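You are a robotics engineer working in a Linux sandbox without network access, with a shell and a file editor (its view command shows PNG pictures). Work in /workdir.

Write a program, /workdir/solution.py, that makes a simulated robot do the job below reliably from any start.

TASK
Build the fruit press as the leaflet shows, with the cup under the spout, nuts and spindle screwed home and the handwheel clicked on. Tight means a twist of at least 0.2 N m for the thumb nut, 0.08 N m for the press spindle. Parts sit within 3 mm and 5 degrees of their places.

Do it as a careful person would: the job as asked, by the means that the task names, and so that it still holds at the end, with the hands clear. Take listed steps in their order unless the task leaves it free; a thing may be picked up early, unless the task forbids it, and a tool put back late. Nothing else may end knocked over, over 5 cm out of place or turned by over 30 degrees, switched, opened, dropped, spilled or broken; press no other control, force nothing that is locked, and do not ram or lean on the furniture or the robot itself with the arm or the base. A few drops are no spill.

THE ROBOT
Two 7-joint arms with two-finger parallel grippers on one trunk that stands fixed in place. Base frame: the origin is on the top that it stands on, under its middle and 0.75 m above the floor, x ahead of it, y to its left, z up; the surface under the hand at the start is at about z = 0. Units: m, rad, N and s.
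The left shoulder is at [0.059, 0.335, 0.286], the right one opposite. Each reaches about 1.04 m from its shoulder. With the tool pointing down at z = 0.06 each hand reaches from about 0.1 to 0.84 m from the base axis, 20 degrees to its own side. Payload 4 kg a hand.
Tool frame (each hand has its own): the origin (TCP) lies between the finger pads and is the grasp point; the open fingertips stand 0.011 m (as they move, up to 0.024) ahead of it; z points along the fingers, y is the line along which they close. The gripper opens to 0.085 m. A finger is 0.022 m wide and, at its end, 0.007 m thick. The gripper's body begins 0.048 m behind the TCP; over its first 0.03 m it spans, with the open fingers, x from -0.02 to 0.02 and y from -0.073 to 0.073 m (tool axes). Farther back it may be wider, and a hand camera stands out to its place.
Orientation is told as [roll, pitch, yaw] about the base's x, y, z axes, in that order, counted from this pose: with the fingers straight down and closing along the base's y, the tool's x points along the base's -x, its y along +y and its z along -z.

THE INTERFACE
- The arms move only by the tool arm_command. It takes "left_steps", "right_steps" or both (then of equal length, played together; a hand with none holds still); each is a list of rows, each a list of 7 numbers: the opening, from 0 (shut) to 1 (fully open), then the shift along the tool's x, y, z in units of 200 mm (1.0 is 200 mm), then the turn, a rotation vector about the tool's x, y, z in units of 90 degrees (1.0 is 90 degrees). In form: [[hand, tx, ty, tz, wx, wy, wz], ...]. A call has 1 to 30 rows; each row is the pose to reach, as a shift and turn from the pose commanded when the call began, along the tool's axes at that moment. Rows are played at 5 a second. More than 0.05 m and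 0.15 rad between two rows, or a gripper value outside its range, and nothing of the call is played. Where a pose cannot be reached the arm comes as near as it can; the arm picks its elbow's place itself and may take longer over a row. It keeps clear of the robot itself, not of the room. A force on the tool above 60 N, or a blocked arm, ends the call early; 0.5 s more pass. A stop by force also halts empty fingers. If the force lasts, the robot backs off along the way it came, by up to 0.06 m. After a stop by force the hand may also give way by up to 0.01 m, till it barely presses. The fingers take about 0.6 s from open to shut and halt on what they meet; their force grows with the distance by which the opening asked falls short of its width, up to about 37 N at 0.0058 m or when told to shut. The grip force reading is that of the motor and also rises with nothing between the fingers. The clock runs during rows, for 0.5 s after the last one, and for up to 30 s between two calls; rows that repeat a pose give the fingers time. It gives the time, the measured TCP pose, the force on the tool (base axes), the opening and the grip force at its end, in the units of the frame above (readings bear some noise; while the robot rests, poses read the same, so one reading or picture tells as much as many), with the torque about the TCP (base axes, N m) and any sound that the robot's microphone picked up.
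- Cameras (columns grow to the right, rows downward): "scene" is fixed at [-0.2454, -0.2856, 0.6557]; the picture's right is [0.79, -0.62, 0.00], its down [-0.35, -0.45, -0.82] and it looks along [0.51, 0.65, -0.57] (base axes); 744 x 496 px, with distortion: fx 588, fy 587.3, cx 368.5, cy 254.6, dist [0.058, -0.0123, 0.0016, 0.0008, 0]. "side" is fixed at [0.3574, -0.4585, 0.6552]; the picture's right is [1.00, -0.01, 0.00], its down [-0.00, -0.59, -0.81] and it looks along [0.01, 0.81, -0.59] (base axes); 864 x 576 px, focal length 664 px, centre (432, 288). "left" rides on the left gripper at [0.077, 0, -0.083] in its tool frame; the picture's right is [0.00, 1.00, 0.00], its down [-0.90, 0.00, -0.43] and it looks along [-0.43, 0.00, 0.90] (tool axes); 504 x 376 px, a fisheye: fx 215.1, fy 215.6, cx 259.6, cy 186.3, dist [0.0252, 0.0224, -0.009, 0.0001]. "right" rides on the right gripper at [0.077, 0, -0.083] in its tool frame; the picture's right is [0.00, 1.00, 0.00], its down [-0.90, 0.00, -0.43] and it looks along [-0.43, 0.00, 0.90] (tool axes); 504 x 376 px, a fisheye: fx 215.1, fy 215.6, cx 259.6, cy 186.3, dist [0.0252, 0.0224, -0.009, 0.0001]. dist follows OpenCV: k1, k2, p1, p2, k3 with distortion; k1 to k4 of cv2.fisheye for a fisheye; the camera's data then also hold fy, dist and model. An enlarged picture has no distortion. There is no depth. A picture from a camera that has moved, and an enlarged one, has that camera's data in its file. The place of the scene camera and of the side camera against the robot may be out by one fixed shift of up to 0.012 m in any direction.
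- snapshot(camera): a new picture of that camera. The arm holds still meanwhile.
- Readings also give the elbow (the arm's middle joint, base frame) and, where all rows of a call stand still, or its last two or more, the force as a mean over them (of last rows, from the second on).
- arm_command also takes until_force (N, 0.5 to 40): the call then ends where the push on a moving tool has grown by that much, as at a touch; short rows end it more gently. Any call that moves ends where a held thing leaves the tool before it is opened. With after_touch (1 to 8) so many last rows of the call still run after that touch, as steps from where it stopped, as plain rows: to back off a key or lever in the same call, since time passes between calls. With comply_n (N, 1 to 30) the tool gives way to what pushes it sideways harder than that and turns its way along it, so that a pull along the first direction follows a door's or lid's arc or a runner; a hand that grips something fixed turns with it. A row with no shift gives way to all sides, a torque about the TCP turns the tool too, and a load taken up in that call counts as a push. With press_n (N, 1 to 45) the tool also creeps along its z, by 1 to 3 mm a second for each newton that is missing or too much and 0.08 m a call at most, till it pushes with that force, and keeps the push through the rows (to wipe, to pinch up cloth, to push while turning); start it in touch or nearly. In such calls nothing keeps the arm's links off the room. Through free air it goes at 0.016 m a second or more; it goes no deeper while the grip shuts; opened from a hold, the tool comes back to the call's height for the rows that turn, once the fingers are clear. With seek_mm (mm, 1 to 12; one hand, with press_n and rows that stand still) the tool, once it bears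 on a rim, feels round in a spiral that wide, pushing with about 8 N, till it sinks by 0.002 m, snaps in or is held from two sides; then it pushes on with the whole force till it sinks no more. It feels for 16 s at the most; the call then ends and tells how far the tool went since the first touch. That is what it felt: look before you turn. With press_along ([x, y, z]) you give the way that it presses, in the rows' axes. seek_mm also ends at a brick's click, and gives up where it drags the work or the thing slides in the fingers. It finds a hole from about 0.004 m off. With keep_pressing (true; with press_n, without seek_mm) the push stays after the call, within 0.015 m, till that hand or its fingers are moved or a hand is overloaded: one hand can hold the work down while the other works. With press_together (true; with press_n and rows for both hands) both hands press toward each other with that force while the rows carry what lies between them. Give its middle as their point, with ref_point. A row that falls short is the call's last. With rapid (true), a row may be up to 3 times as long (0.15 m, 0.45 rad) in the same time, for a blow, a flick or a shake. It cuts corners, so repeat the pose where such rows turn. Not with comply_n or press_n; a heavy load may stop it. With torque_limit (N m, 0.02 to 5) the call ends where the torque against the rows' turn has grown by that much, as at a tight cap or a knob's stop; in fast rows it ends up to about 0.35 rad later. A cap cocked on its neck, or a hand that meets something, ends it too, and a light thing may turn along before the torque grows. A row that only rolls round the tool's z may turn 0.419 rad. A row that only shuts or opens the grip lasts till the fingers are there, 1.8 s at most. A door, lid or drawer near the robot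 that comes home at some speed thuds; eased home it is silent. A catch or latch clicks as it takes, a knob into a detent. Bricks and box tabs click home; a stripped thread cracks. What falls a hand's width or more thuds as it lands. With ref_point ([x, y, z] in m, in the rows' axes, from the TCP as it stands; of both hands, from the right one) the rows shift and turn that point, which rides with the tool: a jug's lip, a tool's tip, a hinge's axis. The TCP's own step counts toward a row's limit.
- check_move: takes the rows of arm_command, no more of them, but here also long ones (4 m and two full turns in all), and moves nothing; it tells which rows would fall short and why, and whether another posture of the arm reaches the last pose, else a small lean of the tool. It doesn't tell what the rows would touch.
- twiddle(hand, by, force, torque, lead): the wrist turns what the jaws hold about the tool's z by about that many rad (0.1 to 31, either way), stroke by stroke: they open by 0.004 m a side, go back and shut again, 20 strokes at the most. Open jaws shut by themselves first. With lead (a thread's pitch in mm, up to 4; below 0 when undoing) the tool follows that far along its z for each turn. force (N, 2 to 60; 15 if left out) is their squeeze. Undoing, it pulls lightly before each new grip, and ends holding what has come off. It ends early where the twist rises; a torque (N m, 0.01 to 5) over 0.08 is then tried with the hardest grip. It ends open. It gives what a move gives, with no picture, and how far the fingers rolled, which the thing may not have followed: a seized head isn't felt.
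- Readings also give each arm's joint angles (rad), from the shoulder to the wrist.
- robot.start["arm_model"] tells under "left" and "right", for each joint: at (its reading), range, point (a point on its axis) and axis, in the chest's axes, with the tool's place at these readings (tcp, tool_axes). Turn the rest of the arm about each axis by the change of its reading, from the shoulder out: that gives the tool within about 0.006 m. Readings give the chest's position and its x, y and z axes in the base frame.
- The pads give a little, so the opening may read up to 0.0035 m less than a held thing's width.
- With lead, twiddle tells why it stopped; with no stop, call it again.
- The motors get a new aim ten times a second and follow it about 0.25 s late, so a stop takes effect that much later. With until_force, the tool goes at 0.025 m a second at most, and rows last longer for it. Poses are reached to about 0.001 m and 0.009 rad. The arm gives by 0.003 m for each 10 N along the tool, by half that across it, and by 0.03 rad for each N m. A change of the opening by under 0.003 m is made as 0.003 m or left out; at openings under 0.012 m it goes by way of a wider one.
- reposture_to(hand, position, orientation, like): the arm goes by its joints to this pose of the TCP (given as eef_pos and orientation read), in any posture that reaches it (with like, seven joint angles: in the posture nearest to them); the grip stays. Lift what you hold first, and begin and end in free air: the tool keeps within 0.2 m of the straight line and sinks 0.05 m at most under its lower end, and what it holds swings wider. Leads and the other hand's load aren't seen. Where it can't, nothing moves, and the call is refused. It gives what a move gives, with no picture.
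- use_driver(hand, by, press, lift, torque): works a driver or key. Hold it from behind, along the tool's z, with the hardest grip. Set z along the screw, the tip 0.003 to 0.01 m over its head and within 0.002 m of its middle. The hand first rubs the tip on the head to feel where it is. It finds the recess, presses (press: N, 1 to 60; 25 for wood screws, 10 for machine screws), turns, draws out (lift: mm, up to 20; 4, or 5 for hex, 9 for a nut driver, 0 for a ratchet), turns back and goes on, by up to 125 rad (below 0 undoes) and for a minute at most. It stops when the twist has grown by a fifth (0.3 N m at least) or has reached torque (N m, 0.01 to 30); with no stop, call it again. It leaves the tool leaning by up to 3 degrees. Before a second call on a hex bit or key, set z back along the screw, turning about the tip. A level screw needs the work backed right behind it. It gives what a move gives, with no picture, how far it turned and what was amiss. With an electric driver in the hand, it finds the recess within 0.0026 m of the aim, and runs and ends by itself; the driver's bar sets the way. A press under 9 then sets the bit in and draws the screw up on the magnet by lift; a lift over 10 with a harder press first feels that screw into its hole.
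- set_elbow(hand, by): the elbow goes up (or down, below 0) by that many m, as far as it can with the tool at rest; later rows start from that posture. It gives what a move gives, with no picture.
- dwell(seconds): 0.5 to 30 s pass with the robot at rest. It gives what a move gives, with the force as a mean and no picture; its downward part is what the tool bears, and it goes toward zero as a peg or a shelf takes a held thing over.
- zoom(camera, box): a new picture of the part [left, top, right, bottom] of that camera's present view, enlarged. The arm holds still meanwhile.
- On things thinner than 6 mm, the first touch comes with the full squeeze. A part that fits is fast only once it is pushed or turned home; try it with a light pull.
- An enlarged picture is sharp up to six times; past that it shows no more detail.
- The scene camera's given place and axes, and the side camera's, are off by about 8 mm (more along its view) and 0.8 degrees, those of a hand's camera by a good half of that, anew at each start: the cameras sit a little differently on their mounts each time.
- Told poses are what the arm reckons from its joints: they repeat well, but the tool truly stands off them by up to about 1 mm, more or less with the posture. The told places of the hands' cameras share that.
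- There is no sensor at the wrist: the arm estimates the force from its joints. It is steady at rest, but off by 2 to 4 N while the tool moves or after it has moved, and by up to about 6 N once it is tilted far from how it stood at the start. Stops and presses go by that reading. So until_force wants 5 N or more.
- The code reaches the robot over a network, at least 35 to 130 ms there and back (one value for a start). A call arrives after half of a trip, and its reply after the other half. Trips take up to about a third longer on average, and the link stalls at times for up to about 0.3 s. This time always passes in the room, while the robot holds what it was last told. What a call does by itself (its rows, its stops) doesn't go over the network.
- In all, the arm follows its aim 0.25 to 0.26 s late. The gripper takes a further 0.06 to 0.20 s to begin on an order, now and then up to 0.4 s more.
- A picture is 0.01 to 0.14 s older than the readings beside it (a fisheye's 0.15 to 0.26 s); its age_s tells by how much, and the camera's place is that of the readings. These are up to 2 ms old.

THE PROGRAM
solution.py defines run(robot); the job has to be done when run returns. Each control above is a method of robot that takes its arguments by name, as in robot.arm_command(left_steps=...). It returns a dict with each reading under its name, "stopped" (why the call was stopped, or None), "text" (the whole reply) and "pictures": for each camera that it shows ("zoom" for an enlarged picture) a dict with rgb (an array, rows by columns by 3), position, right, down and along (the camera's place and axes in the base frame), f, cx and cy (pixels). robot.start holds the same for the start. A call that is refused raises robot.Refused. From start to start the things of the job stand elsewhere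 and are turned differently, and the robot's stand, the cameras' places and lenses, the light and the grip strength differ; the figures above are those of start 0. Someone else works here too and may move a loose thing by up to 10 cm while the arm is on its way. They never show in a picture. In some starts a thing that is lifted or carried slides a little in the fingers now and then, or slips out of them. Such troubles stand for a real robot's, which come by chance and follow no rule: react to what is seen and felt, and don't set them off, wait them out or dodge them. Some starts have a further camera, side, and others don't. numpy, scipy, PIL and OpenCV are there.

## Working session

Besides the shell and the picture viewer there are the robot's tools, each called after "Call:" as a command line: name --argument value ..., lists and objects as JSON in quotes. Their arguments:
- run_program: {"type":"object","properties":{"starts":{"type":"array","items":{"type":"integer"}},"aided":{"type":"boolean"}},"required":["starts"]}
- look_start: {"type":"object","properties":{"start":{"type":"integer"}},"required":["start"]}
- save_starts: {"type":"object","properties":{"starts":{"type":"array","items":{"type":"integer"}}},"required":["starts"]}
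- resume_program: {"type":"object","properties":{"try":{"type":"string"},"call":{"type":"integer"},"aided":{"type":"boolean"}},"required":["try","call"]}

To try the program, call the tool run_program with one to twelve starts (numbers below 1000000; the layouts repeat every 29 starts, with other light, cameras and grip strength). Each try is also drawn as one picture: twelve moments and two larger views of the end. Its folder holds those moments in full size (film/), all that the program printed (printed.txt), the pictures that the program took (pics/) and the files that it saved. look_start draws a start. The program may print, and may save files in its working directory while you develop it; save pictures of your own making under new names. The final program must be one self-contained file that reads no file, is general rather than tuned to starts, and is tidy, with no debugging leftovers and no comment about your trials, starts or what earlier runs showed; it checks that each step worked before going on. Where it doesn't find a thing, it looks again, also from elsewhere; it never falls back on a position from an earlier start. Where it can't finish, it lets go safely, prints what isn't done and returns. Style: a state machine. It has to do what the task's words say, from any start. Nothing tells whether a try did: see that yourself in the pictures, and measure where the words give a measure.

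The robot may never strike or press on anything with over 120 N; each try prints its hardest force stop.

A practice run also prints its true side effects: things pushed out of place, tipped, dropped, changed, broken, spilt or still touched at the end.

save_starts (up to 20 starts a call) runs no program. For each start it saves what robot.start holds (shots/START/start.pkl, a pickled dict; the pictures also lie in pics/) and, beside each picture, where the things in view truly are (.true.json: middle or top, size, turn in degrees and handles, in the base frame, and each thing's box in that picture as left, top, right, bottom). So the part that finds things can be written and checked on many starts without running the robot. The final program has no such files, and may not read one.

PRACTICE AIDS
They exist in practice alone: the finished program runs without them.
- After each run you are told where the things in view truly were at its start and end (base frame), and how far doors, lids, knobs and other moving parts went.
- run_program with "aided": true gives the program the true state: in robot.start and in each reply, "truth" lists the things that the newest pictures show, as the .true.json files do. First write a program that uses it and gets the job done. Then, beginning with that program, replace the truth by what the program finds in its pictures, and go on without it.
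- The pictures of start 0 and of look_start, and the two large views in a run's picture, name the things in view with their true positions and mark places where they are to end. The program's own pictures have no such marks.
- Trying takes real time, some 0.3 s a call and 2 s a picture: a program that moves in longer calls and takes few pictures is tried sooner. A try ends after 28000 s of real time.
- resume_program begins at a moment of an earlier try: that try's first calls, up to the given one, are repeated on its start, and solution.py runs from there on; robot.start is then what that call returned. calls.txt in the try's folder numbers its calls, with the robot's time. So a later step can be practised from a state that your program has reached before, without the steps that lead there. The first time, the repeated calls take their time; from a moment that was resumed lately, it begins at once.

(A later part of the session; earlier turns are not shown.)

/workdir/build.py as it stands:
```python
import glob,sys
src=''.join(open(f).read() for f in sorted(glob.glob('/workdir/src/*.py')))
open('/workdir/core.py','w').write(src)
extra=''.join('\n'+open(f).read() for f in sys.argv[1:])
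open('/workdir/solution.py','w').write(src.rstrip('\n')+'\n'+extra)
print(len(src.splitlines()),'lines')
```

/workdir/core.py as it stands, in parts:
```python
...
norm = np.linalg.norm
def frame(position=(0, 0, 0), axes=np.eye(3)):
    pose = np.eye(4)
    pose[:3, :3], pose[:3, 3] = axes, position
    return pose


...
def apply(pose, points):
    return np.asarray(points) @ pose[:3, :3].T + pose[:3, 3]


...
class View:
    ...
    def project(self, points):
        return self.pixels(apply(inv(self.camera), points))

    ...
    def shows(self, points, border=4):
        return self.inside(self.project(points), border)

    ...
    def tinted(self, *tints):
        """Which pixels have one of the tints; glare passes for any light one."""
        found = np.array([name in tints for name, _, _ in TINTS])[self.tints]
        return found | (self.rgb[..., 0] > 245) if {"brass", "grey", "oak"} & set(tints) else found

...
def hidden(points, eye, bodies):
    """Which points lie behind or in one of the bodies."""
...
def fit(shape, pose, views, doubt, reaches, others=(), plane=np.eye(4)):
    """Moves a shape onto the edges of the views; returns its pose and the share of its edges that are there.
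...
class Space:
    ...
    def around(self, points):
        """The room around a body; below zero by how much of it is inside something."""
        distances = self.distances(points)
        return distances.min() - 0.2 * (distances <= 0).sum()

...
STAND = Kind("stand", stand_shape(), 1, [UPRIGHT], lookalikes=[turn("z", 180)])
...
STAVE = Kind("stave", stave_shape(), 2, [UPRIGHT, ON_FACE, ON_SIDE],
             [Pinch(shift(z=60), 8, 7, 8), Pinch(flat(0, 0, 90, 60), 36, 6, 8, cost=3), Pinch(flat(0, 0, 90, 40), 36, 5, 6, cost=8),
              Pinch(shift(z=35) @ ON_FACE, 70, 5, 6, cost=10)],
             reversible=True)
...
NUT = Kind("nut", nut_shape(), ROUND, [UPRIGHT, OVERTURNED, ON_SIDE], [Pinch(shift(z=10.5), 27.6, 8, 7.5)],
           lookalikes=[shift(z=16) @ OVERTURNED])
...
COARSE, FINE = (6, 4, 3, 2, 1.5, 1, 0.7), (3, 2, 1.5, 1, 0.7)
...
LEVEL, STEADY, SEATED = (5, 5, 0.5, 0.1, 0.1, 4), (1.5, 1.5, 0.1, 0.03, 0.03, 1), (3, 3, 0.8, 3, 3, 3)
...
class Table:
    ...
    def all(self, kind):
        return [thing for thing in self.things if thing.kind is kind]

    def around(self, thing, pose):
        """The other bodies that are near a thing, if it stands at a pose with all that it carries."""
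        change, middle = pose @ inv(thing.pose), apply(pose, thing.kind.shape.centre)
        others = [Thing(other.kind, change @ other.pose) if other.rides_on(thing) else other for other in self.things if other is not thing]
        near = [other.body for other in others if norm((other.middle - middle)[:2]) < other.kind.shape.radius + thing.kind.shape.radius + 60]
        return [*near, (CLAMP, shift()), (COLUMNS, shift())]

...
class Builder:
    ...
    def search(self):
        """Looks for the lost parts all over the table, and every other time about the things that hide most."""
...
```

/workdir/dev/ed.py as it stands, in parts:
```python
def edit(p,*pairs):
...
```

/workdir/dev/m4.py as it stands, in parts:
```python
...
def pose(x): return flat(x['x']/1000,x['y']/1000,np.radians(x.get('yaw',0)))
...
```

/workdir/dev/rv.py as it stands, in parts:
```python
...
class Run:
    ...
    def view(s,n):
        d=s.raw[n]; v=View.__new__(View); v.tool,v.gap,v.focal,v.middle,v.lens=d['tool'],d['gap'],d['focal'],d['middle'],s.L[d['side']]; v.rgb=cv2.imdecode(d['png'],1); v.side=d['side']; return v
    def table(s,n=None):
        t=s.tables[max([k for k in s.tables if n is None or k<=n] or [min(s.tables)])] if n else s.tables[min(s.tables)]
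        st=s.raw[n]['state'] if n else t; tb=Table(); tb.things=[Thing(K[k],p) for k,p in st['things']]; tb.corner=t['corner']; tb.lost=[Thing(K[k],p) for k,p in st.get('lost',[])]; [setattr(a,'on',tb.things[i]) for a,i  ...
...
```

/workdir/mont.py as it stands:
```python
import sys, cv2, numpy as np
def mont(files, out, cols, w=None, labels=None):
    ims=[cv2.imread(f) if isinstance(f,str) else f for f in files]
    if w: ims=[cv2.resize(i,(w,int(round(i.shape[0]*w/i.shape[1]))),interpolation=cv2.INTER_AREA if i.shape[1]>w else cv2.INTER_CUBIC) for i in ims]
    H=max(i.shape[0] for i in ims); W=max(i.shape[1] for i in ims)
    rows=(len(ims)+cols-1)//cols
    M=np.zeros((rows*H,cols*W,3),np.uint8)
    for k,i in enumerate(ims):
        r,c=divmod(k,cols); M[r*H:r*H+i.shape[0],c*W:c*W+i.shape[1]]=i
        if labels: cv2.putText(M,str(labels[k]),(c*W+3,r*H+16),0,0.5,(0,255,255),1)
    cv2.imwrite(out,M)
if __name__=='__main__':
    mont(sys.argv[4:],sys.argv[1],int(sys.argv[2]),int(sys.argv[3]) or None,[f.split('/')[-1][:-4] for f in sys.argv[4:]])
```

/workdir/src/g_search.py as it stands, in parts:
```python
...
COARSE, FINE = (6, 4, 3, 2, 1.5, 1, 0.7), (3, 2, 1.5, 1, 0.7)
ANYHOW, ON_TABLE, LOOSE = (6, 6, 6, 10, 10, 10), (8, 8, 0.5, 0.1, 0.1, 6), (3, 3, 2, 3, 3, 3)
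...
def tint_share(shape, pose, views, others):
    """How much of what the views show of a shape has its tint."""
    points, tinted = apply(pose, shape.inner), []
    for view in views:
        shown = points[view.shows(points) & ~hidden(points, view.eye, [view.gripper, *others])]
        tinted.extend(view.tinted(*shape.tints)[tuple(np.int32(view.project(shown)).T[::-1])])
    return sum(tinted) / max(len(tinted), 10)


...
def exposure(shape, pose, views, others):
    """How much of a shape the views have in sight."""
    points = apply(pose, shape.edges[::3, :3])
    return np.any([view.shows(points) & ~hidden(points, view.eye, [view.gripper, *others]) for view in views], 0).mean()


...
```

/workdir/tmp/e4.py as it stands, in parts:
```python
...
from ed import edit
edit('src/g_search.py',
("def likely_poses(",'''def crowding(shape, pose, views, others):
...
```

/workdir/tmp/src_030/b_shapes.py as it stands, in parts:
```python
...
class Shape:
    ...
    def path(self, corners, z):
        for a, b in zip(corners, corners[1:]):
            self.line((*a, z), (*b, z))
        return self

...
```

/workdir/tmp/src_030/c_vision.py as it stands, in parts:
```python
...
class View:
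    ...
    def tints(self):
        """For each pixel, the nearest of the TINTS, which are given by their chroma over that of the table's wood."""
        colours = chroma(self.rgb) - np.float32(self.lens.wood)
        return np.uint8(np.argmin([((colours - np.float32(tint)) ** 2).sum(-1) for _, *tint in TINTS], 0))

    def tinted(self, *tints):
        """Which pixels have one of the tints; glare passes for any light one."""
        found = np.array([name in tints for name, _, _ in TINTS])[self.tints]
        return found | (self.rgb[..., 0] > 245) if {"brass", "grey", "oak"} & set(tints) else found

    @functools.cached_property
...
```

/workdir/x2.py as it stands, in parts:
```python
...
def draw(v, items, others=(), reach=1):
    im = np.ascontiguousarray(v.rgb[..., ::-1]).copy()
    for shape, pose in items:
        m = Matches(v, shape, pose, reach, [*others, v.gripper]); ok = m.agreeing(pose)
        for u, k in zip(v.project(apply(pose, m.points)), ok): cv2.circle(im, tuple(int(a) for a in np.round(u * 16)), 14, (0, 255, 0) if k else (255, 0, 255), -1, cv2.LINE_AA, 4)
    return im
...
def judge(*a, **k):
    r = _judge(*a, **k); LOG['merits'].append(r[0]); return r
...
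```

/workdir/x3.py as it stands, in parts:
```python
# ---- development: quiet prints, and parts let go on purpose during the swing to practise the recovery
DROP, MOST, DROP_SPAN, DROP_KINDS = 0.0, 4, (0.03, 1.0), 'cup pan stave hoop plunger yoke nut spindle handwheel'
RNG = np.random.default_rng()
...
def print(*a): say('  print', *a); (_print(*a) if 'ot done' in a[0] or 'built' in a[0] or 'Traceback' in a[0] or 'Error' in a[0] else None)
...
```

```bash
cd /workdir && export OMP_NUM_THREADS=1 OPENCV_FOR_THREADS_NUM=1 && grep -n "Shape(" src/b_shapes.py | cut -c1-140; python3 - <<'E'
import sys; sys.path.insert(0,'dev')
from ed import edit
edit('src/c_vision.py',
 ('''        """Which pixels have one of the tints; glare passes for any light one."""
''','''        """Which pixels have one of the tints; glare passes for any light one, and most readily for brass."""
'''),
 ('''        return found | (self.rgb[..., 0] > 245) if {"brass", "grey", "oak"} & set(tints) else found
''','''        if tints[0] == "brass":
            return found | (self.rgb[..., 1] > 190)
        return found | (self.rgb[..., 0] > 245) if {"brass", "grey", "oak"} & set(tints) else found
'''))
E
python3 build.py x2.py x3.py; cat > tmp/a.py <<'E'
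import sys; sys.path.insert(0,'/workdir/dev')
from rv import *
import re
from multiprocessing import Pool
def job(d):
    R=Run(d); out=[]
    for l in open(d+'/log.txt'):
        m=re.search(r' v(\d+) (measure|held) nut (OK|FAIL) (\S+).*-> \[(.*)\]',l)
        if m:
            p=np.array(m[5].split(),float); pose=frame(p[:3],Rotation.from_euler('xyz',p[3:],degrees=True).as_matrix()); n=int(m[1]); tb=R.table(n); v=R.view(n)
            nut=min(tb.all(NUT),key=lambda t:norm(t.pose[:3,3]-p[:3])); mer,q=judge(NUT,pose,[v],LEVEL,FINE,tb.around(nut,pose)); out.append((float(m[4]),round(float(mer),2),n,norm(q[:2,3]-p[:2])))
    return d[5:],sorted(out)[:3] and [o[:3] for o in sorted(out)[:3]],min(o[1] for o in out),round(max(o[3] for o in out),1)
with Pool(2) as p:
    for s in p.imap(job,sorted(glob.glob('runs/03[02]_*'))): print(*s)
E
python3 tmp/a.py
```

```text
149:    shape = Shape("green", trim="grey").prism(rectangle(-69, 69, -99, 99), 0, 11).prism(rectangle(0, 129, -32, 32), 0, 11)
162:    shape = Shape().ring(21, 38.6).ring(18.7, 38.6).ring(21, 0).sides(21, 0, 38.6)
168:    shape = Shape().ring(62, 23, span=(14, 346)).ring(58.5, 23, span=(14, 346)).ring(62, 0, span=(20, 340))
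181:    return Shape("oak", trim="wood").box(rectangle(-18, 18, -4, 4), 0, STAVE_LENGTH)
186:    shape = Shape().outline(hexagon(48.5), 16).outline(hexagon(36.5), 16).outline(hexagon(48.5), 0)
191:    return Shape().ring(34, 12).ring(34, 2).rod(34, 0, 12).rod(9, 14, 77).ring(7.8, 78)
195:    shape = Shape("green", trim="brass").block(rectangle(-99, 99, -15, 15), 0, 16).ring(13, 20).ring(6.75, 20).rod(13, 16, 20)
202:    return Shape().ring(26, 30).ring(7.4, 30).ring(26, 0).rod(26, 0, 30)
206:    return Shape("brass").ring(13.8, 16).ring(4.2, 16).ring(13.8, 5).rod(13.8, 5, 16).ring(8.5, 0).ring(4.2, 0).rod(8.5, 0, 5)
211:    shape = Shape().rod(5.3, 1.5, 26).rod(14, 26, 41).rod(5, 41, 53)
216:    return Shape("red").ring(27.3, 14).ring(27.3, 0).ring(12, 16).prism(polygon(24, 27.3), 0, 14).prism(polygon(12, 11), 14, 18)
220:    shape = Shape("grey", *["oak"] * filled).block(rectangle(-64.5, 64.5, -54.5, 54.5), 0, 12)
231:    shape = Shape()
245:    shape, tip, half = Shape(), fingertip(gap), gap / 2
259:CAMERA_BODY = Shape().prism(rectangle(66, 102, -16, 16), -114, -79).prism(rectangle(38, 70, -16, 16), -130, -100)
2063 lines
030_start11 [(0.82, 0.81, 202), (0.86, 0.87, 187), (0.86, 0.87, 192)] 0.81 0.2
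030_start13 [(0.84, 0.84, 157), (0.84, 0.91, 169), (0.85, 0.85, 160)] 0.84 0.2
030_start14 [(0.85, 0.85, 165), (0.89, 0.89, 167), (0.89, 0.95, 191)] 0.85 0.3
030_start15 [(0.0, 0.0, 176), (0.87, 0.85, 203), (0.87, 0.88, 187)] 0.0 0.2
030_start16 [(0.8, 0.82, 170), (0.8, 0.85, 169), (0.82, 0.83, 171)] 0.78 0.3
030_start17 [(0.83, 0.83, 188), (0.85, 0.85, 175), (0.85, 0.87, 164)] 0.83 0.3
030_start18 [(0.85, 0.85, 206), (0.87, 0.89, 177), (0.88, 0.86, 174)] 0.85 0.5
030_start5 [(0.87, 0.87, 150), (0.87, 0.88, 153), (0.9, 0.88, 152)] 0.87 0.2
032_start0 [(0.79, 0.8, 215), (0.84, 0.84, 199), (0.85, 0.87, 212)] 0.8 0.2
032_start19 [(0.82, 0.82, 156), (0.84, 0.88, 155), (0.87, 0.89, 166)] 0.82 0.2
032_start2 [(0.35, 0.96, 145), (0.83, 0.82, 161), (0.83, 0.83, 160)] 0.82 0.3
032_start30 [(0.81, 0.79, 198), (0.85, 0.88, 192), (0.85, 0.89, 195)] 0.79 0.8
032_start32 [(0.83, 0.92, 151), (0.84, 0.91, 152), (0.84, 0.91, 153)] 0.86 0.3
032_start33 [(0.86, 0.84, 152), (0.89, 0.88, 167), (0.89, 0.89, 166)] 0.84 0.5
032_start35 [(0.86, 0.86, 157), (0.88, 0.9, 196), (0.89, 0.97, 170)] 0.86 0.2
032_start36 [(0.0, 0.0, 148), (0.86, 0.87, 165), (0.87, 0.87, 162)] 0.0 0.5
032_start38 [(0.83, 0.83, 148), (0.83, 0.83, 150), (0.84, 0.83, 153)] 0.83 0.3
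032_start42 [(0.85, 0.87, 155), (0.86, 0.87, 178), (0.87, 0.87, 154)] 0.87 0.2
```

```bash
cd /workdir && cat > dev/low.py <<'E'
import sys,re,glob,collections
low=collections.defaultdict(list)
for d in sorted(sum((glob.glob(f'/workdir/runs/{a}*') for a in sys.argv[1:]),[])):
    for l in open(d+'/log.txt'):
        m=re.search(r' v(\d+) (measure|held|base|many) (\w+) (OK|FAIL) (\S+)',l)
        if m and float(m[5])>0.25: low[m[3],m[2]].append((float(m[5]),d.split('/')[-1].replace('_start','_')+':'+m[1]))
for k in sorted(low):
    v=sorted(low[k]); 
    if v[0][0]<0.72: print(*k,len(v),'med %.2f'%v[len(v)//2][0],*[f'{a:.2f}@{b}' for a,b in v[:4]])
E
python3 dev/low.py 030 032
```

```text
cup many 51 med 0.97 0.51@032_19:222 0.80@032_0:139 0.87@030_5:237 0.89@030_18:127
holder many 38 med 0.91 0.59@030_11:241 0.62@030_17:233 0.65@032_33:235 0.70@030_18:146
hoop many 47 med 0.92 0.70@032_36:122 0.71@030_18:127 0.73@032_2:119 0.75@032_33:120
nut many 93 med 0.95 0.66@032_19:121 0.75@030_16:140 0.75@030_5:237 0.76@030_5:237
nut measure 672 med 0.92 0.35@032_2:145 0.79@032_0:215 0.80@030_16:169 0.80@030_16:170
pan base 252 med 0.97 0.65@030_5:119 0.87@032_2:123 0.88@032_32:99 0.88@032_33:113
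rack many 51 med 0.73 0.59@032_36:151 0.60@032_0:126 0.61@032_32:114 0.61@032_33:120
spindle many 28 med 0.77 0.70@030_16:121 0.71@032_0:139 0.71@032_35:120 0.72@030_18:127
stand base 108 med 0.89 0.45@030_11:146 0.55@030_15:144 0.55@032_33:53 0.58@030_14:140
stand many 121 med 0.88 0.45@032_19:180 0.69@030_5:134 0.74@032_35:125 0.80@030_11:241
stave held 333 med 0.95 0.69@032_33:84 0.81@030_11:83 0.81@030_14:77 0.81@032_42:82
stave many 194 med 0.89 0.47@030_16:234 0.52@030_5:237 0.54@030_16:234 0.56@030_17:134
yoke held 54 med 0.98 0.68@030_18:151 0.69@030_18:153 0.82@032_42:139 0.85@030_13:144
```

```bash
cd /workdir && python3 - <<'E'
import sys; sys.path.insert(0,'dev')
from rv import *
L=[('030_start11',146),('030_start15',144),('032_start33',53),('030_start14',140),('030_start18',151),('030_start5',119)]
mont([cv2.imread(f'runs/{r}/v{n:03d}.jpg') for r,n in L],'tmp/m.png',3,None)
E
grep -h " v146 \| v148 " runs/030_start11/log.txt | cut -c1-150;  grep -h " v144 \| v146 " runs/030_start15/log.txt | cut -c1-150; grep -h " v53 \| v55 " runs/032_start33/log.txt | cut -c1-150
```

```text
[819 c512 cpu127]   v146 base stand FAIL 0.45  d [ 0.5  0.   0.  -0.   0.  -0.6] -> [ 409.6  404.9    0.    -0.     0.  -178.8]
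[827 c519 cpu128]   v148 base stand OK 0.69  d [ 0.6  0.2  0.  -0.  -0.  -0.2] -> [ 409.   404.7    0.    -0.     0.  -178.9]
[839 c516 cpu126]   v144 base stand FAIL 0.55  d [ 0.3  0.6  0.  -0.   0.  -0.5] -> [444.5 121.7   0.   -0.    0.  177.3]
[846 c523 cpu126]   v146 base stand OK 0.67  d [ 0.2  0.1  0.  -0.   0.  -0. ] -> [444.3 121.6   0.   -0.    0.  177.3]
[210 c108 cpu66]   v53 base stand OK 0.55 (0.55 0.59 of 6) d [ 0.5  0.3  0.   0.  -0.  -0. ] -> [ 420.6   16.8    0.     0.    -0.  -172.8]
[223 c118 cpu66]   v55 measure cup OK 0.97  d [ 0.1  0.2 -0.   0.1 -0.2  0. ] -> [ 326.3    4.4   14.    -0.1   -0.1 -157.4]
```

View /workdir/tmp/m.png

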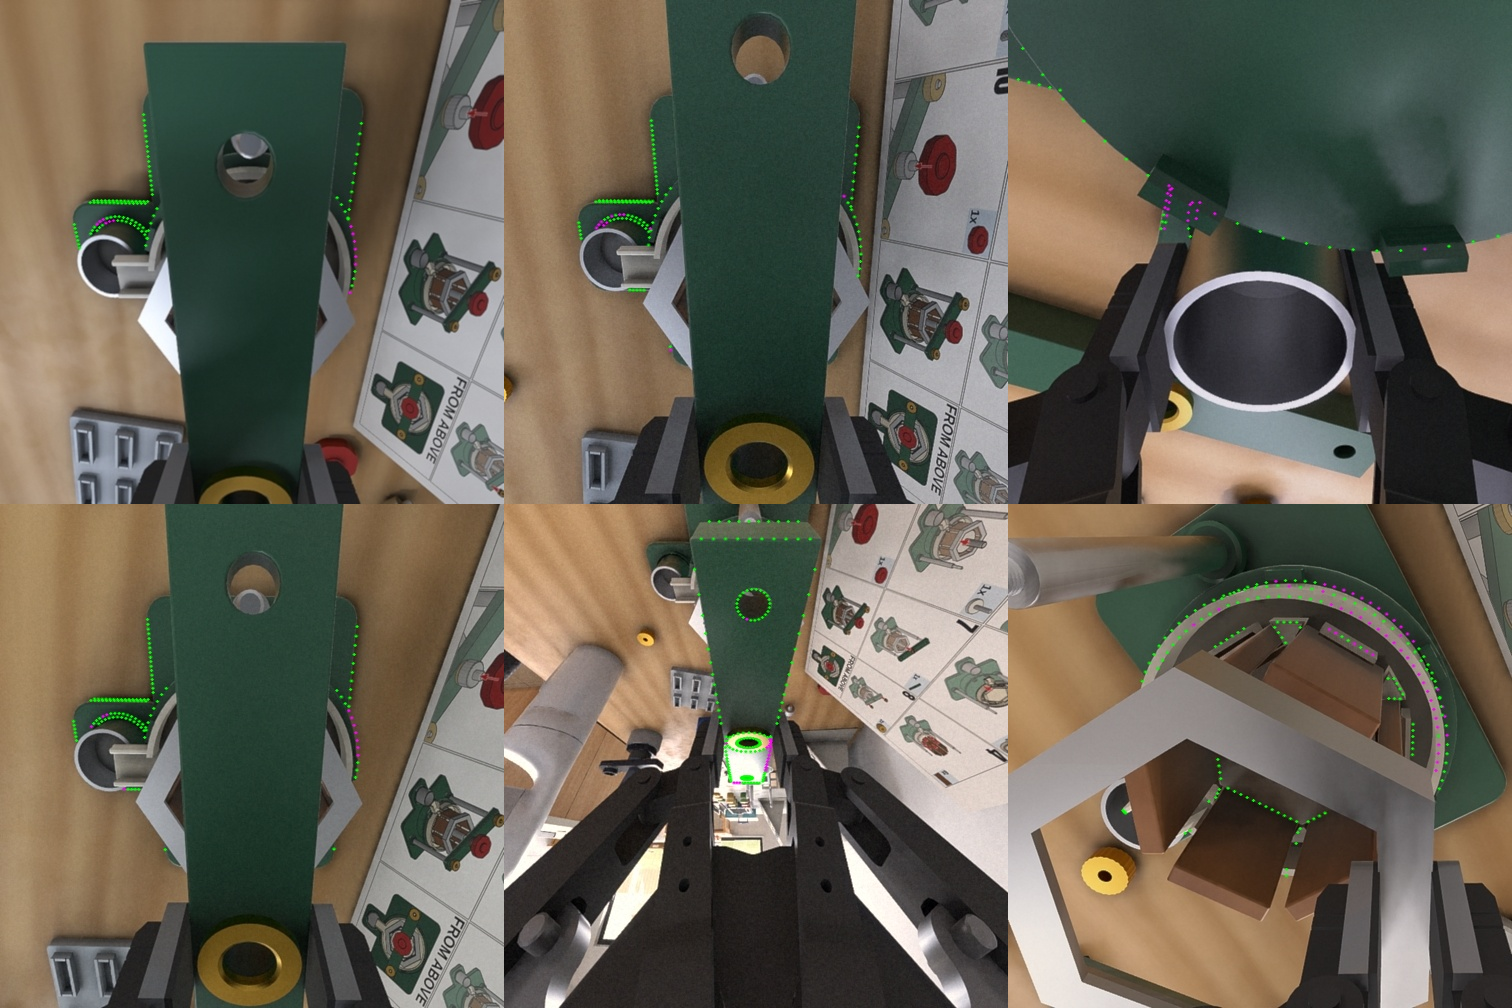

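```bash
cd /workdir && export OMP_NUM_THREADS=1 OPENCV_FOR_THREADS_NUM=1 && sed -n 1,147p src/b_shapes.py | grep -n -A12 "def inner"; cat > tmp/a.py <<'E'
import sys; sys.path.insert(0,'/workdir/dev')
from rv import *
for r,n in [('030_start11',146),('030_start15',144),('032_start33',53),('030_start14',140)]:
    R=Run(r); tb=R.table(n); v=R.view(n); st=tb.all(STAND)[0]; others=tb.around(st,st.pose)
    pose,share=fit(STAND.shape,st.pose,[v],STEADY,FINE,others); pts=apply(pose,STAND.shape.inner)
    sh=pts[v.shows(pts)&~hidden(pts,v.eye,[v.gripper,*others])]; t=v.tinted('green')[tuple(np.int32(v.project(sh)).T[::-1])]
    print(r,n,round(share,2),len(pts),len(sh),t.sum(), np.bincount(v.tints[tuple(np.int32(v.project(sh)).T[::-1])]))
E
python3 tmp/a.py
```

```text
128:    def inner(self):
129-        """Points spread evenly through the solids."""
130-        points = np.random.default_rng(0).uniform(self.vertices.min(0), self.vertices.max(0), (3000, 3))
131-        return points[self.distances(points) < -0.8][:200]
132-
133-    @functools.cached_property
134-    def centre(self):
135-        return (self.vertices.min(0) + self.vertices.max(0)) / 2
136-
137-    @functools.cached_property
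138-    def radius(self):
139-        return norm(self.vertices - self.centre, axis=1).max()
140-
030_start11 146 0.89 154 2 2 [0 0 0 0 0 1 1]
030_start15 144 0.88 154 3 3 [0 0 0 0 0 2 1]
032_start33 53 0.57 154 27 27 [ 0  0  0  0  0 21  6]
030_start14 140 0.93 154 3 3 [0 0 0 0 0 3]
```

```bash
cd /workdir && export OMP_NUM_THREADS=1 OPENCV_FOR_THREADS_NUM=1 && python3 - <<'E'
import sys; sys.path.insert(0,'dev')
from ed import edit
edit('src/g_search.py',("    return sum(tinted) / max(len(tinted), 10)\n","    return (sum(tinted) + 1.5) / (len(tinted) + 3)\n"))
E
python3 build.py x2.py x3.py; cat > tmp/a.py <<'E'
import sys; sys.path.insert(0,'/workdir/dev')
from rv import *
ims=[]
for r,n in [('030_start16',234),('030_start5',237),('030_start17',134)]:
    R=Run(r); tb=R.table(n); V=[R.view(k) for k in (n-2,n-1,n)]; out=[]
    for st in tb.all(STAVE):
        others=tb.around(st,st.pose); pose,share=fit(STAVE.shape,st.pose,V,LOOSE,COARSE,others)
        out.append('%.2f/%.2f/e%.2f'%(share,tint_share(STAVE.shape,pose,V,others),exposure(*st.body,V,others)))
    print(r,*out)
    if n==234: ims+=[draw(v,[t.body for t in tb.all(STAVE)],[t.body for t in tb.things]) for v in V]
mont([cv2.resize(i[130:380,130:380],None,fx=2,fy=2) for i in ims],'tmp/m.png',3,None)
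E
python3 tmp/a.py
```

```text
2063 lines
030_start16 0.78/0.94/e0.17 0.84/0.88/e0.27 0.74/0.82/e0.35 0.73/0.62/e0.40 0.70/0.55/e0.37 0.60/0.91/e0.19
030_start5 0.79/0.80/e0.31 0.89/0.70/e0.31 0.64/0.53/e0.23 0.72/0.35/e0.23 0.91/0.86/e0.33 0.66/0.55/e0.38
030_start17 0.93/0.94/e0.42 0.59/0.68/e0.54 0.92/0.69/e0.56 0.96/0.73/e0.56 0.90/0.62/e0.54 0.94/0.84/e0.54
```

View /workdir/tmp/m.png

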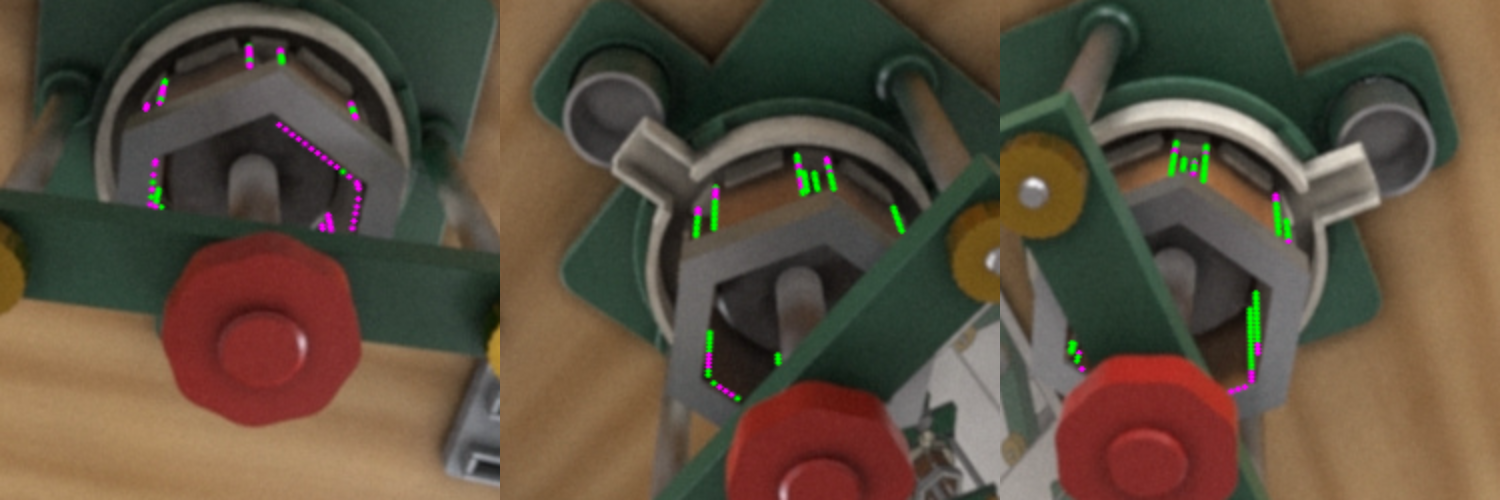

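```bash
cd /workdir && export OMP_NUM_THREADS=1 OPENCV_FOR_THREADS_NUM=1 && rm -rf tmp/src_032 && cp -r src tmp/src_032 && sed -i 's/^DROP, MOST, DROP_SPAN, DROP_KINDS = 0.0, 4/DROP, MOST, DROP_SPAN, DROP_KINDS = 0.25, 3/' x3.py && grep -n "^DROP" x3.py && python3 build.py x2.py x3.py
```

```text
3:DROP, MOST, DROP_SPAN, DROP_KINDS = 0.25, 3, (0.03, 1.0), 'cup pan stave hoop plunger yoke nut spindle handwheel'
2063 lines
```

Call:
run_program --starts '[48,31,34,37,39,41,43,45]' --aided true

```text
start 48: the program ran to its end; ended at 843 s after 327 calls; force stops 0; side effects: none; picture: runs/033_start48/film.png
truly, at the start (base frame, m): press stand middle [0.337, 0.261, 0.101], turned -106.0 degrees; juice cup middle [0.234, 0.578, 0.02], turned -49.0 degrees; juice pan middle [0.372, 0.47, 0.012], turned -90.0 degrees; oak stave middle [0.229, 0.09, 0.047], turned -91.0 degrees; oak stave middle [0.228, 0.018, 0.047], turned -91.0 degrees; oak stave middle [0.269, 0.089, 0.047], turned -91.0 degrees; oak stave middle [0.268, 0.017, 0.047], turned -91.0 degrees; oak stave middle [0.309, 0.088, 0.047], turned -91.0 degrees; oak stave middle [0.308, 0.016, 0.047], turned -91.0 degrees; basket hoop middle [0.111, 0.548, 0.008], turned 71.0 degrees; press plunger middle [0.46, -0.108, 0.039], turned -86.0 degrees; press yoke middle [0.161, 0.292, 0.01], turned 91.0 degrees; thumb nut middle [0.044, 0.23, 0.008], turned 33.0 degrees; thumb nut middle [0.072, 0.16, 0.008], turned -175.0 degrees; press spindle middle [0.273, -0.073, 0.014], turned -177.0 degrees; handwheel middle [0.432, 0.059, 0.009], turned -78.0 degrees
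truly, at the end (base frame, m): press stand middle [0.337, 0.261, 0.101], turned -106.0 degrees; juice cup middle [0.273, 0.279, 0.033], turned 7.0 degrees; juice pan middle [0.353, 0.257, 0.072], turned -106.0 degrees; oak stave middle [0.229, 0.09, 0.047], turned -91.0 degrees; oak stave middle [0.228, 0.018, 0.047], turned -91.0 degrees; oak stave middle [0.269, 0.089, 0.047], turned -91.0 degrees; oak stave middle [0.268, 0.017, 0.047], turned -91.0 degrees; oak stave middle [0.309, 0.088, 0.047], turned -91.0 degrees; oak stave middle [0.308, 0.016, 0.047], turned -91.0 degrees; basket hoop middle [0.111, 0.548, 0.008], turned 71.0 degrees; press plunger middle [0.46, -0.108, 0.039], turned -86.0 degrees; press yoke middle [0.161, 0.292, 0.01], turned 91.0 degrees; thumb nut middle [0.044, 0.23, 0.008], turned 33.0 degrees; thumb nut middle [0.072, 0.16, 0.008], turned -175.0 degrees; press spindle middle [0.273, -0.073, 0.014], turned -177.0 degrees; handwheel middle [0.432, 0.059, 0.009], turned -78.0 degrees
Not done: stave 1, stave 2, stave 3, stave 4, stave 5, stave 6, hoop, plunger, yoke, thumb nut 1, thumb nut 2, spindle, handwheel

start 31: the program ran to its end; ended at 571 s after 203 calls; force stops 0; side effects: none; picture: runs/033_start31/film.png
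truly, at the start (base frame, m): press stand middle [0.378, 0.026, 0.101], turned -86.0 degrees; juice cup middle [0.177, 0.328, 0.02], turned 174.0 degrees; juice pan middle [0.402, 0.354, 0.012], turned -51.0 degrees; oak stave middle [0.249, -0.131, 0.047], turned -96.0 degrees; oak stave middle [0.242, -0.203, 0.047], turned -96.0 degrees; oak stave middle [0.289, -0.135, 0.047], turned -96.0 degrees; oak stave middle [0.282, -0.207, 0.047], turned -96.0 degrees; oak stave middle [0.328, -0.139, 0.047], turned -96.0 degrees; oak stave middle [0.321, -0.211, 0.047], turned -96.0 degrees; basket hoop middle [0.194, 0.216, 0.008], turned -22.0 degrees; press plunger middle [0.449, -0.152, 0.039], turned -106.0 degrees; press yoke middle [0.23, 0.02, 0.01], turned -90.0 degrees; thumb nut middle [0.163, 0.084, 0.008], turned 57.0 degrees; thumb nut middle [0.15, 0.031, 0.008], turned -93.0 degrees; press spindle middle [0.131, -0.175, 0.014], turned 99.0 degrees; handwheel middle [0.61, -0.295, 0.009], turned 97.0 degrees
truly, at the end (base frame, m): press stand middle [0.378, 0.026, 0.101], turned -86.0 degrees; juice cup middle [0.311, 0.022, 0.033], turned 178.0 degrees; juice pan middle [0.395, 0.027, 0.072], turned -86.0 degrees; oak stave middle [0.249, -0.131, 0.047], turned -96.0 degrees; oak stave middle [0.242, -0.203, 0.047], turned -96.0 degrees; oak stave middle [0.289, -0.135, 0.047], turned -96.0 degrees; oak stave middle [0.282, -0.207, 0.047], turned -96.0 degrees; oak stave middle [0.328, -0.139, 0.047], turned -96.0 degrees; oak stave middle [0.321, -0.211, 0.047], turned -96.0 degrees; basket hoop middle [0.194, 0.216, 0.008], turned -22.0 degrees; press plunger middle [0.449, -0.152, 0.039], turned -106.0 degrees; press yoke middle [0.23, 0.02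, 0.01], turned -90.0 degrees; thumb nut middle [0.163, 0.084, 0.008], turned 57.0 degrees; thumb nut middle [0.15, 0.031, 0.008], turned -93.0 degrees; press spindle middle [0.131, -0.175, 0.014], turned 99.0 degrees; handwheel middle [0.61, -0.295, 0.009], turned 97.0 degrees
Not done: stave 1, stave 2, stave 3, stave 4, stave 5, stave 6, hoop, plunger, yoke, thumb nut 1, thumb nut 2, spindle, handwheel

start 34: the program ran to its end; ended at 582 s after 199 calls; force stops 0; side effects: none; picture: runs/033_start34/film.png
truly, at the start (base frame, m): press stand middle [0.407, 0.072, 0.101], turned -87.0 degrees; juice cup middle [0.194, 0.294, 0.02], turned -131.0 degrees; juice pan middle [0.447, 0.364, 0.012], turned 140.0 degrees; oak stave middle [0.262, -0.158, 0.047], turned -95.0 degrees; oak stave middle [0.256, -0.23, 0.047], turned -95.0 degrees; oak stave middle [0.302, -0.162, 0.047], turned -95.0 degrees; oak stave middle [0.296, -0.233, 0.047], turned -95.0 degrees; oak stave middle [0.342, -0.165, 0.047], turned -95.0 degrees; oak stave middle [0.336, -0.237, 0.047], turned -95.0 degrees; basket hoop middle [0.158, 0.15, 0.008], turned -81.0 degrees; press plunger middle [0.447, -0.131, 0.039], turned -91.0 degrees; press yoke middle [0.154, -0.106, 0.01], turned -109.0 degrees; thumb nut middle [0.164, 0.04, 0.008], turned -141.0 degrees; thumb nut middle [0.269, 0.036, 0.008], turned 114.0 degrees; press spindle middle [0.493, -0.244, 0.014], turned -35.0 degrees; handwheel middle [0.56, -0.362, 0.009], turned 116.0 degrees
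truly, at the end (base frame, m): press stand middle [0.407, 0.072, 0.101], turned -87.0 degrees; juice cup middle [0.342, 0.069, 0.033], turned 150.0 degrees; juice pan middle [0.424, 0.073, 0.072], turned -86.0 degrees; oak stave middle [0.262, -0.158, 0.047], turned -95.0 degrees; oak stave middle [0.256, -0.23, 0.047], turned -95.0 degrees; oak stave middle [0.302, -0.162, 0.047], turned -95.0 degrees; oak stave middle [0.296, -0.233, 0.047], turned -95.0 degrees; oak stave middle [0.342, -0.165, 0.047], turned -95.0 degrees; oak stave middle [0.336, -0.237, 0.047], turned -95.0 degrees; basket hoop middle [0.158, 0.15, 0.008], turned -81.0 degrees; press plunger middle [0.447, -0.131, 0.039], turned -91.0 degrees; press yoke middle [0.154, -0.106, 0.01], turned -109.0 degrees; thumb nut middle [0.164, 0.04, 0.008], turned -141.0 degrees; thumb nut middle [0.269, 0.036, 0.008], turned 114.0 degrees; press spindle middle [0.493, -0.244, 0.014], turned -35.0 degrees; handwheel middle [0.56, -0.362, 0.009], turned 116.0 degrees
Not done: stave 1, stave 2, stave 3, stave 4, stave 5, stave 6, hoop, plunger, yoke, thumb nut 1, thumb nut 2, spindle, handwheel

start 37: the program ran to its end; ended at 541 s after 193 calls; force stops 0; side effects: none; picture: runs/033_start37/film.png
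truly, at the start (base frame, m): press stand middle [0.394, 0.22, 0.101], turned -93.0 degrees; juice cup middle [0.107, 0.473, 0.02], turned -171.0 degrees; juice pan middle [0.4, 0.428, 0.012], turned 9.0 degrees; oak stave middle [0.255, 0.004, 0.047], turned -97.0 degrees; oak stave middle [0.247, -0.068, 0.047], turned -97.0 degrees; oak stave middle [0.295, -0.001, 0.047], turned -97.0 degrees; oak stave middle [0.286, -0.072, 0.047], turned -97.0 degrees; oak stave middle [0.335, -0.005, 0.047], turned -97.0 degrees; oak stave middle [0.326, -0.077, 0.047], turned -97.0 degrees; basket hoop middle [0.408, 0.603, 0.008], turned 80.0 degrees; press plunger middle [0.426, 0.025, 0.039], turned -81.0 degrees; press yoke middle [0.111, 0.173, 0.01], turned -97.0 degrees; thumb nut middle [0.227, 0.156, 0.008], turned 4.0 degrees; thumb nut middle [0.247, 0.425, 0.008], turned -171.0 degrees; press spindle middle [0.482, -0.157, 0.014], turned 172.0 degrees; handwheel middle [0.562, -0.083, 0.009], turned -70.0 degrees
truly, at the end (base frame, m): press stand middle [0.394, 0.22, 0.101], turned -93.0 degrees; juice cup middle [0.327, 0.224, 0.033], turned 111.0 degrees; juice pan middle [0.412, 0.22, 0.072], turned -93.0 degrees; oak stave middle [0.255, 0.004, 0.047], turned -97.0 degrees; oak stave middle [0.247, -0.068, 0.047], turned -97.0 degrees; oak stave middle [0.295, -0.001, 0.047], turned -97.0 degrees; oak stave middle [0.286, -0.072, 0.047], turned -97.0 degrees; oak stave middle [0.335, -0.005, 0.047], turned -97.0 degrees; oak stave middle [0.326, -0.077, 0.047], turned -97.0 degrees; basket hoop middle [0.408, 0.603, 0.008], turned 80.0 degrees; press plunger middle [0.426, 0.025, 0.039], turned -81.0 degrees; press yoke middle [0.111, 0.173, 0.01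], turned -97.0 degrees; thumb nut middle [0.227, 0.156, 0.008], turned 4.0 degrees; thumb nut middle [0.247, 0.425, 0.008], turned -171.0 degrees; press spindle middle [0.482, -0.157, 0.014], turned 172.0 degrees; handwheel middle [0.562, -0.083, 0.009], turned -70.0 degrees
Not done: stave 1, stave 2, stave 3, stave 4, stave 5, stave 6, hoop, plunger, yoke, thumb nut 1, thumb nut 2, spindle, handwheel

start 39: the program ran to its end; ended at 603 s after 205 calls; force stops 0; side effects: none; picture: runs/033_start39/film.png
truly, at the start (base frame, m): press stand middle [0.39, 0.005, 0.101], turned -90.0 degrees; juice cup middle [0.25, 0.365, 0.02], turned 80.0 degrees; juice pan middle [0.552, 0.282, 0.012], turned -92.0 degrees; oak stave middle [0.222, -0.203, 0.047], turned -70.0 degrees; oak stave middle [0.247, -0.271, 0.047], turned -70.0 degrees; oak stave middle [0.26, -0.19, 0.047], turned -70.0 degrees; oak stave middle [0.284, -0.258, 0.047], turned -70.0 degrees; oak stave middle [0.297, -0.176, 0.047], turned -70.0 degrees; oak stave middle [0.322, -0.244, 0.047], turned -70.0 degrees; basket hoop middle [0.287, 0.186, 0.008], turned 180.0 degrees; press plunger middle [0.429, -0.166, 0.039], turned -81.0 degrees; press yoke middle [0.157, -0.011, 0.01], turned -98.0 degrees; thumb nut middle [0.42, 0.432, 0.008], turned 114.0 degrees; thumb nut middle [0.426, 0.166, 0.008], turned -10.0 degrees; press spindle middle [0.231, -0.075, 0.014], turned 129.0 degrees; handwheel middle [0.633, -0.327, 0.009], turned 128.0 degrees
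truly, at the end (base frame, m): press stand middle [0.39, 0.005, 0.101], turned -90.0 degrees; juice cup middle [0.325, 0.005, 0.033], turned 13.0 degrees; juice pan middle [0.407, 0.005, 0.072], turned -90.0 degrees; oak stave middle [0.222, -0.203, 0.047], turned -70.0 degrees; oak stave middle [0.247, -0.271, 0.047], turned -70.0 degrees; oak stave middle [0.26, -0.19, 0.047], turned -70.0 degrees; oak stave middle [0.284, -0.258, 0.047], turned -70.0 degrees; oak stave middle [0.297, -0.176, 0.047], turned -70.0 degrees; oak stave middle [0.322, -0.244, 0.047], turned -70.0 degrees; basket hoop middle [0.287, 0.186, 0.008], turned 180.0 degrees; press plunger middle [0.429, -0.166, 0.039], turned -81.0 degrees; press yoke middle [0.157, -0.011, 0.01], turned -98.0 degrees; thumb nut middle [0.42, 0.432, 0.008], turned 114.0 degrees; thumb nut middle [0.426, 0.166, 0.008], turned -10.0 degrees; press spindle middle [0.231, -0.075, 0.014], turned 129.0 degrees; handwheel middle [0.633, -0.327, 0.009], turned 128.0 degrees
Not done: stave 1, stave 2, stave 3, stave 4, stave 5, stave 6, hoop, plunger, yoke, thumb nut 1, thumb nut 2, spindle, handwheel

start 41: the program ran to its end; ended at 589 s after 206 calls; force stops 0; side effects: none; picture: runs/033_start41/film.png
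truly, at the start (base frame, m): press stand middle [0.34, 0.014, 0.101], turned -4.0 degrees; juice cup middle [0.143, 0.099, 0.02], turned 91.0 degrees; juice pan middle [0.407, 0.209, 0.012], turned -85.0 degrees; oak stave middle [0.215, -0.16, 0.047], turned -94.0 degrees; oak stave middle [0.21, -0.232, 0.047], turned -94.0 degrees; oak stave middle [0.255, -0.163, 0.047], turned -94.0 degrees; oak stave middle [0.25, -0.235, 0.047], turned -94.0 degrees; oak stave middle [0.295, -0.165, 0.047], turned -94.0 degrees; oak stave middle [0.29, -0.237, 0.047], turned -94.0 degrees; basket hoop middle [0.2, 0.252, 0.008], turned -177.0 degrees; press plunger middle [0.424, -0.172, 0.039], turned -170.0 degrees; press yoke middle [0.12, -0.065, 0.01], turned -102.0 degrees; thumb nut middle [0.282, 0.376, 0.008], turned -44.0 degrees; thumb nut middle [0.352, -0.323, 0.008], turned -173.0 degrees; press spindle middle [0.237, -0.311, 0.014], turned -175.0 degrees; handwheel middle [0.567, -0.36, 0.009], turned -120.0 degrees
truly, at the end (base frame, m): press stand middle [0.34, 0.014, 0.101], turned -4.0 degrees; juice cup middle [0.336, -0.052, 0.033], turned 94.0 degrees; juice pan middle [0.341, 0.03, 0.072], turned -5.0 degrees; oak stave middle [0.215, -0.16, 0.047], turned -94.0 degrees; oak stave middle [0.21, -0.232, 0.047], turned -94.0 degrees; oak stave middle [0.255, -0.163, 0.047], turned -94.0 degrees; oak stave middle [0.25, -0.235, 0.047], turned -94.0 degrees; oak stave middle [0.295, -0.165, 0.047], turned -94.0 degrees; oak stave middle [0.29, -0.237, 0.047], turned -94.0 degrees; basket hoop middle [0.2, 0.252, 0.008], turned -177.0 degrees; press plunger middle [0.424, -0.172, 0.039], turned -170.0 degrees; press yoke middle [0.12, -0.065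, 0.01], turned -102.0 degrees; thumb nut middle [0.282, 0.376, 0.008], turned -44.0 degrees; thumb nut middle [0.352, -0.323, 0.008], turned -173.0 degrees; press spindle middle [0.237, -0.311, 0.014], turned -175.0 degrees; handwheel middle [0.567, -0.36, 0.009], turned -120.0 degrees
Not done: stave 1, stave 2, stave 3, stave 4, stave 5, stave 6, hoop, plunger, yoke, thumb nut 1, thumb nut 2, spindle, handwheel

start 43: the program ran to its end; ended at 618 s after 217 calls; force stops 0; side effects: none; picture: runs/033_start43/film.png
truly, at the start (base frame, m): press stand middle [0.374, 0.069, 0.101], turned -80.0 degrees; juice cup middle [0.34, 0.445, 0.02], turned -148.0 degrees; juice pan middle [0.412, 0.285, 0.012], turned -94.0 degrees; oak stave middle [0.269, -0.166, 0.047], turned -81.0 degrees; oak stave middle [0.28, -0.237, 0.047], turned -81.0 degrees; oak stave middle [0.309, -0.16, 0.047], turned -81.0 degrees; oak stave middle [0.32, -0.231, 0.047], turned -81.0 degrees; oak stave middle [0.348, -0.154, 0.047], turned -81.0 degrees; oak stave middle [0.359, -0.225, 0.047], turned -81.0 degrees; basket hoop middle [0.235, 0.345, 0.008], turned 173.0 degrees; press plunger middle [0.5, -0.31, 0.039], turned -70.0 degrees; press yoke middle [0.151, 0.111, 0.01], turned 116.0 degrees; thumb nut middle [0.28, 0.234, 0.008], turned 36.0 degrees; thumb nut middle [0.2, -0.268, 0.008], turned 152.0 degrees; press spindle middle [0.137, -0.042, 0.014], turned -127.0 degrees; handwheel middle [0.443, -0.112, 0.009], turned -168.0 degrees
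truly, at the end (base frame, m): press stand middle [0.374, 0.069, 0.101], turned -80.0 degrees; juice cup middle [0.309, 0.059, 0.033], turned -166.0 degrees; juice pan middle [0.391, 0.072, 0.072], turned -81.0 degrees; oak stave middle [0.269, -0.166, 0.047], turned -81.0 degrees; oak stave middle [0.28, -0.237, 0.047], turned -81.0 degrees; oak stave middle [0.309, -0.16, 0.047], turned -81.0 degrees; oak stave middle [0.32, -0.231, 0.047], turned -81.0 degrees; oak stave middle [0.348, -0.154, 0.047], turned -81.0 degrees; oak stave middle [0.359, -0.225, 0.047], turned -81.0 degrees; basket hoop middle [0.235, 0.345, 0.008], turned 173.0 degrees; press plunger middle [0.5, -0.31, 0.039], turned -70.0 degrees; press yoke middle [0.151, 0.111, 0.01], turned 116.0 degrees; thumb nut middle [0.28, 0.234, 0.008], turned 36.0 degrees; thumb nut middle [0.2, -0.268, 0.008], turned 152.0 degrees; press spindle middle [0.137, -0.042, 0.014], turned -127.0 degrees; handwheel middle [0.443, -0.112, 0.009], turned -168.0 degrees
Not done: stave 1, stave 2, stave 3, stave 4, stave 5, stave 6, hoop, plunger, yoke, thumb nut 1, thumb nut 2, spindle, handwheel

start 45: the program ran to its end; ended at 566 s after 182 calls; force stops 0; side effects: none; picture: runs/033_start45/film.png
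truly, at the start (base frame, m): press stand middle [0.396, 0.024, 0.101], turned -89.0 degrees; juice cup middle [0.111, 0.145, 0.02], turned 97.0 degrees; juice pan middle [0.378, 0.23, 0.012], turned -90.0 degrees; oak stave middle [0.254, -0.142, 0.047], turned -95.0 degrees; oak stave middle [0.248, -0.214, 0.047], turned -95.0 degrees; oak stave middle [0.294, -0.145, 0.047], turned -95.0 degrees; oak stave middle [0.288, -0.217, 0.047], turned -95.0 degrees; oak stave middle [0.334, -0.149, 0.047], turned -95.0 degrees; oak stave middle [0.327, -0.221, 0.047], turned -95.0 degrees; basket hoop middle [0.217, 0.304, 0.008], turned 29.0 degrees; press plunger middle [0.48, -0.401, 0.039], turned 94.0 degrees; press yoke middle [0.235, 0.039, 0.01], turned -79.0 degrees; thumb nut middle [0.467, -0.119, 0.008], turned 14.0 degrees; thumb nut middle [0.174, -0.253, 0.008], turned 151.0 degrees; press spindle middle [0.406, -0.115, 0.014], turned -12.0 degrees; handwheel middle [0.501, -0.284, 0.009], turned 23.0 degrees
truly, at the end (base frame, m): press stand middle [0.396, 0.024, 0.101], turned -89.0 degrees; juice cup middle [0.33, 0.022, 0.033], turned 23.0 degrees; juice pan middle [0.412, 0.024, 0.072], turned -89.0 degrees; oak stave middle [0.254, -0.142, 0.047], turned -95.0 degrees; oak stave middle [0.248, -0.214, 0.047], turned -95.0 degrees; oak stave middle [0.294, -0.145, 0.047], turned -95.0 degrees; oak stave middle [0.288, -0.217, 0.047], turned -95.0 degrees; oak stave middle [0.334, -0.149, 0.047], turned -95.0 degrees; oak stave middle [0.327, -0.221, 0.047], turned -95.0 degrees; basket hoop middle [0.217, 0.304, 0.008], turned 29.0 degrees; press plunger middle [0.48, -0.401, 0.039], turned 94.0 degrees; press yoke middle [0.235, 0.039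, 0.01], turned -79.0 degrees; thumb nut middle [0.467, -0.119, 0.008], turned 14.0 degrees; thumb nut middle [0.174, -0.253, 0.008], turned 151.0 degrees; press spindle middle [0.406, -0.115, 0.014], turned -12.0 degrees; handwheel middle [0.501, -0.284, 0.009], turned 23.0 degrees
Not done: stave 1, stave 2, stave 3, stave 4, stave 5, stave 6, hoop, plunger, yoke, thumb nut 1, thumb nut 2, spindle, handwheel
```

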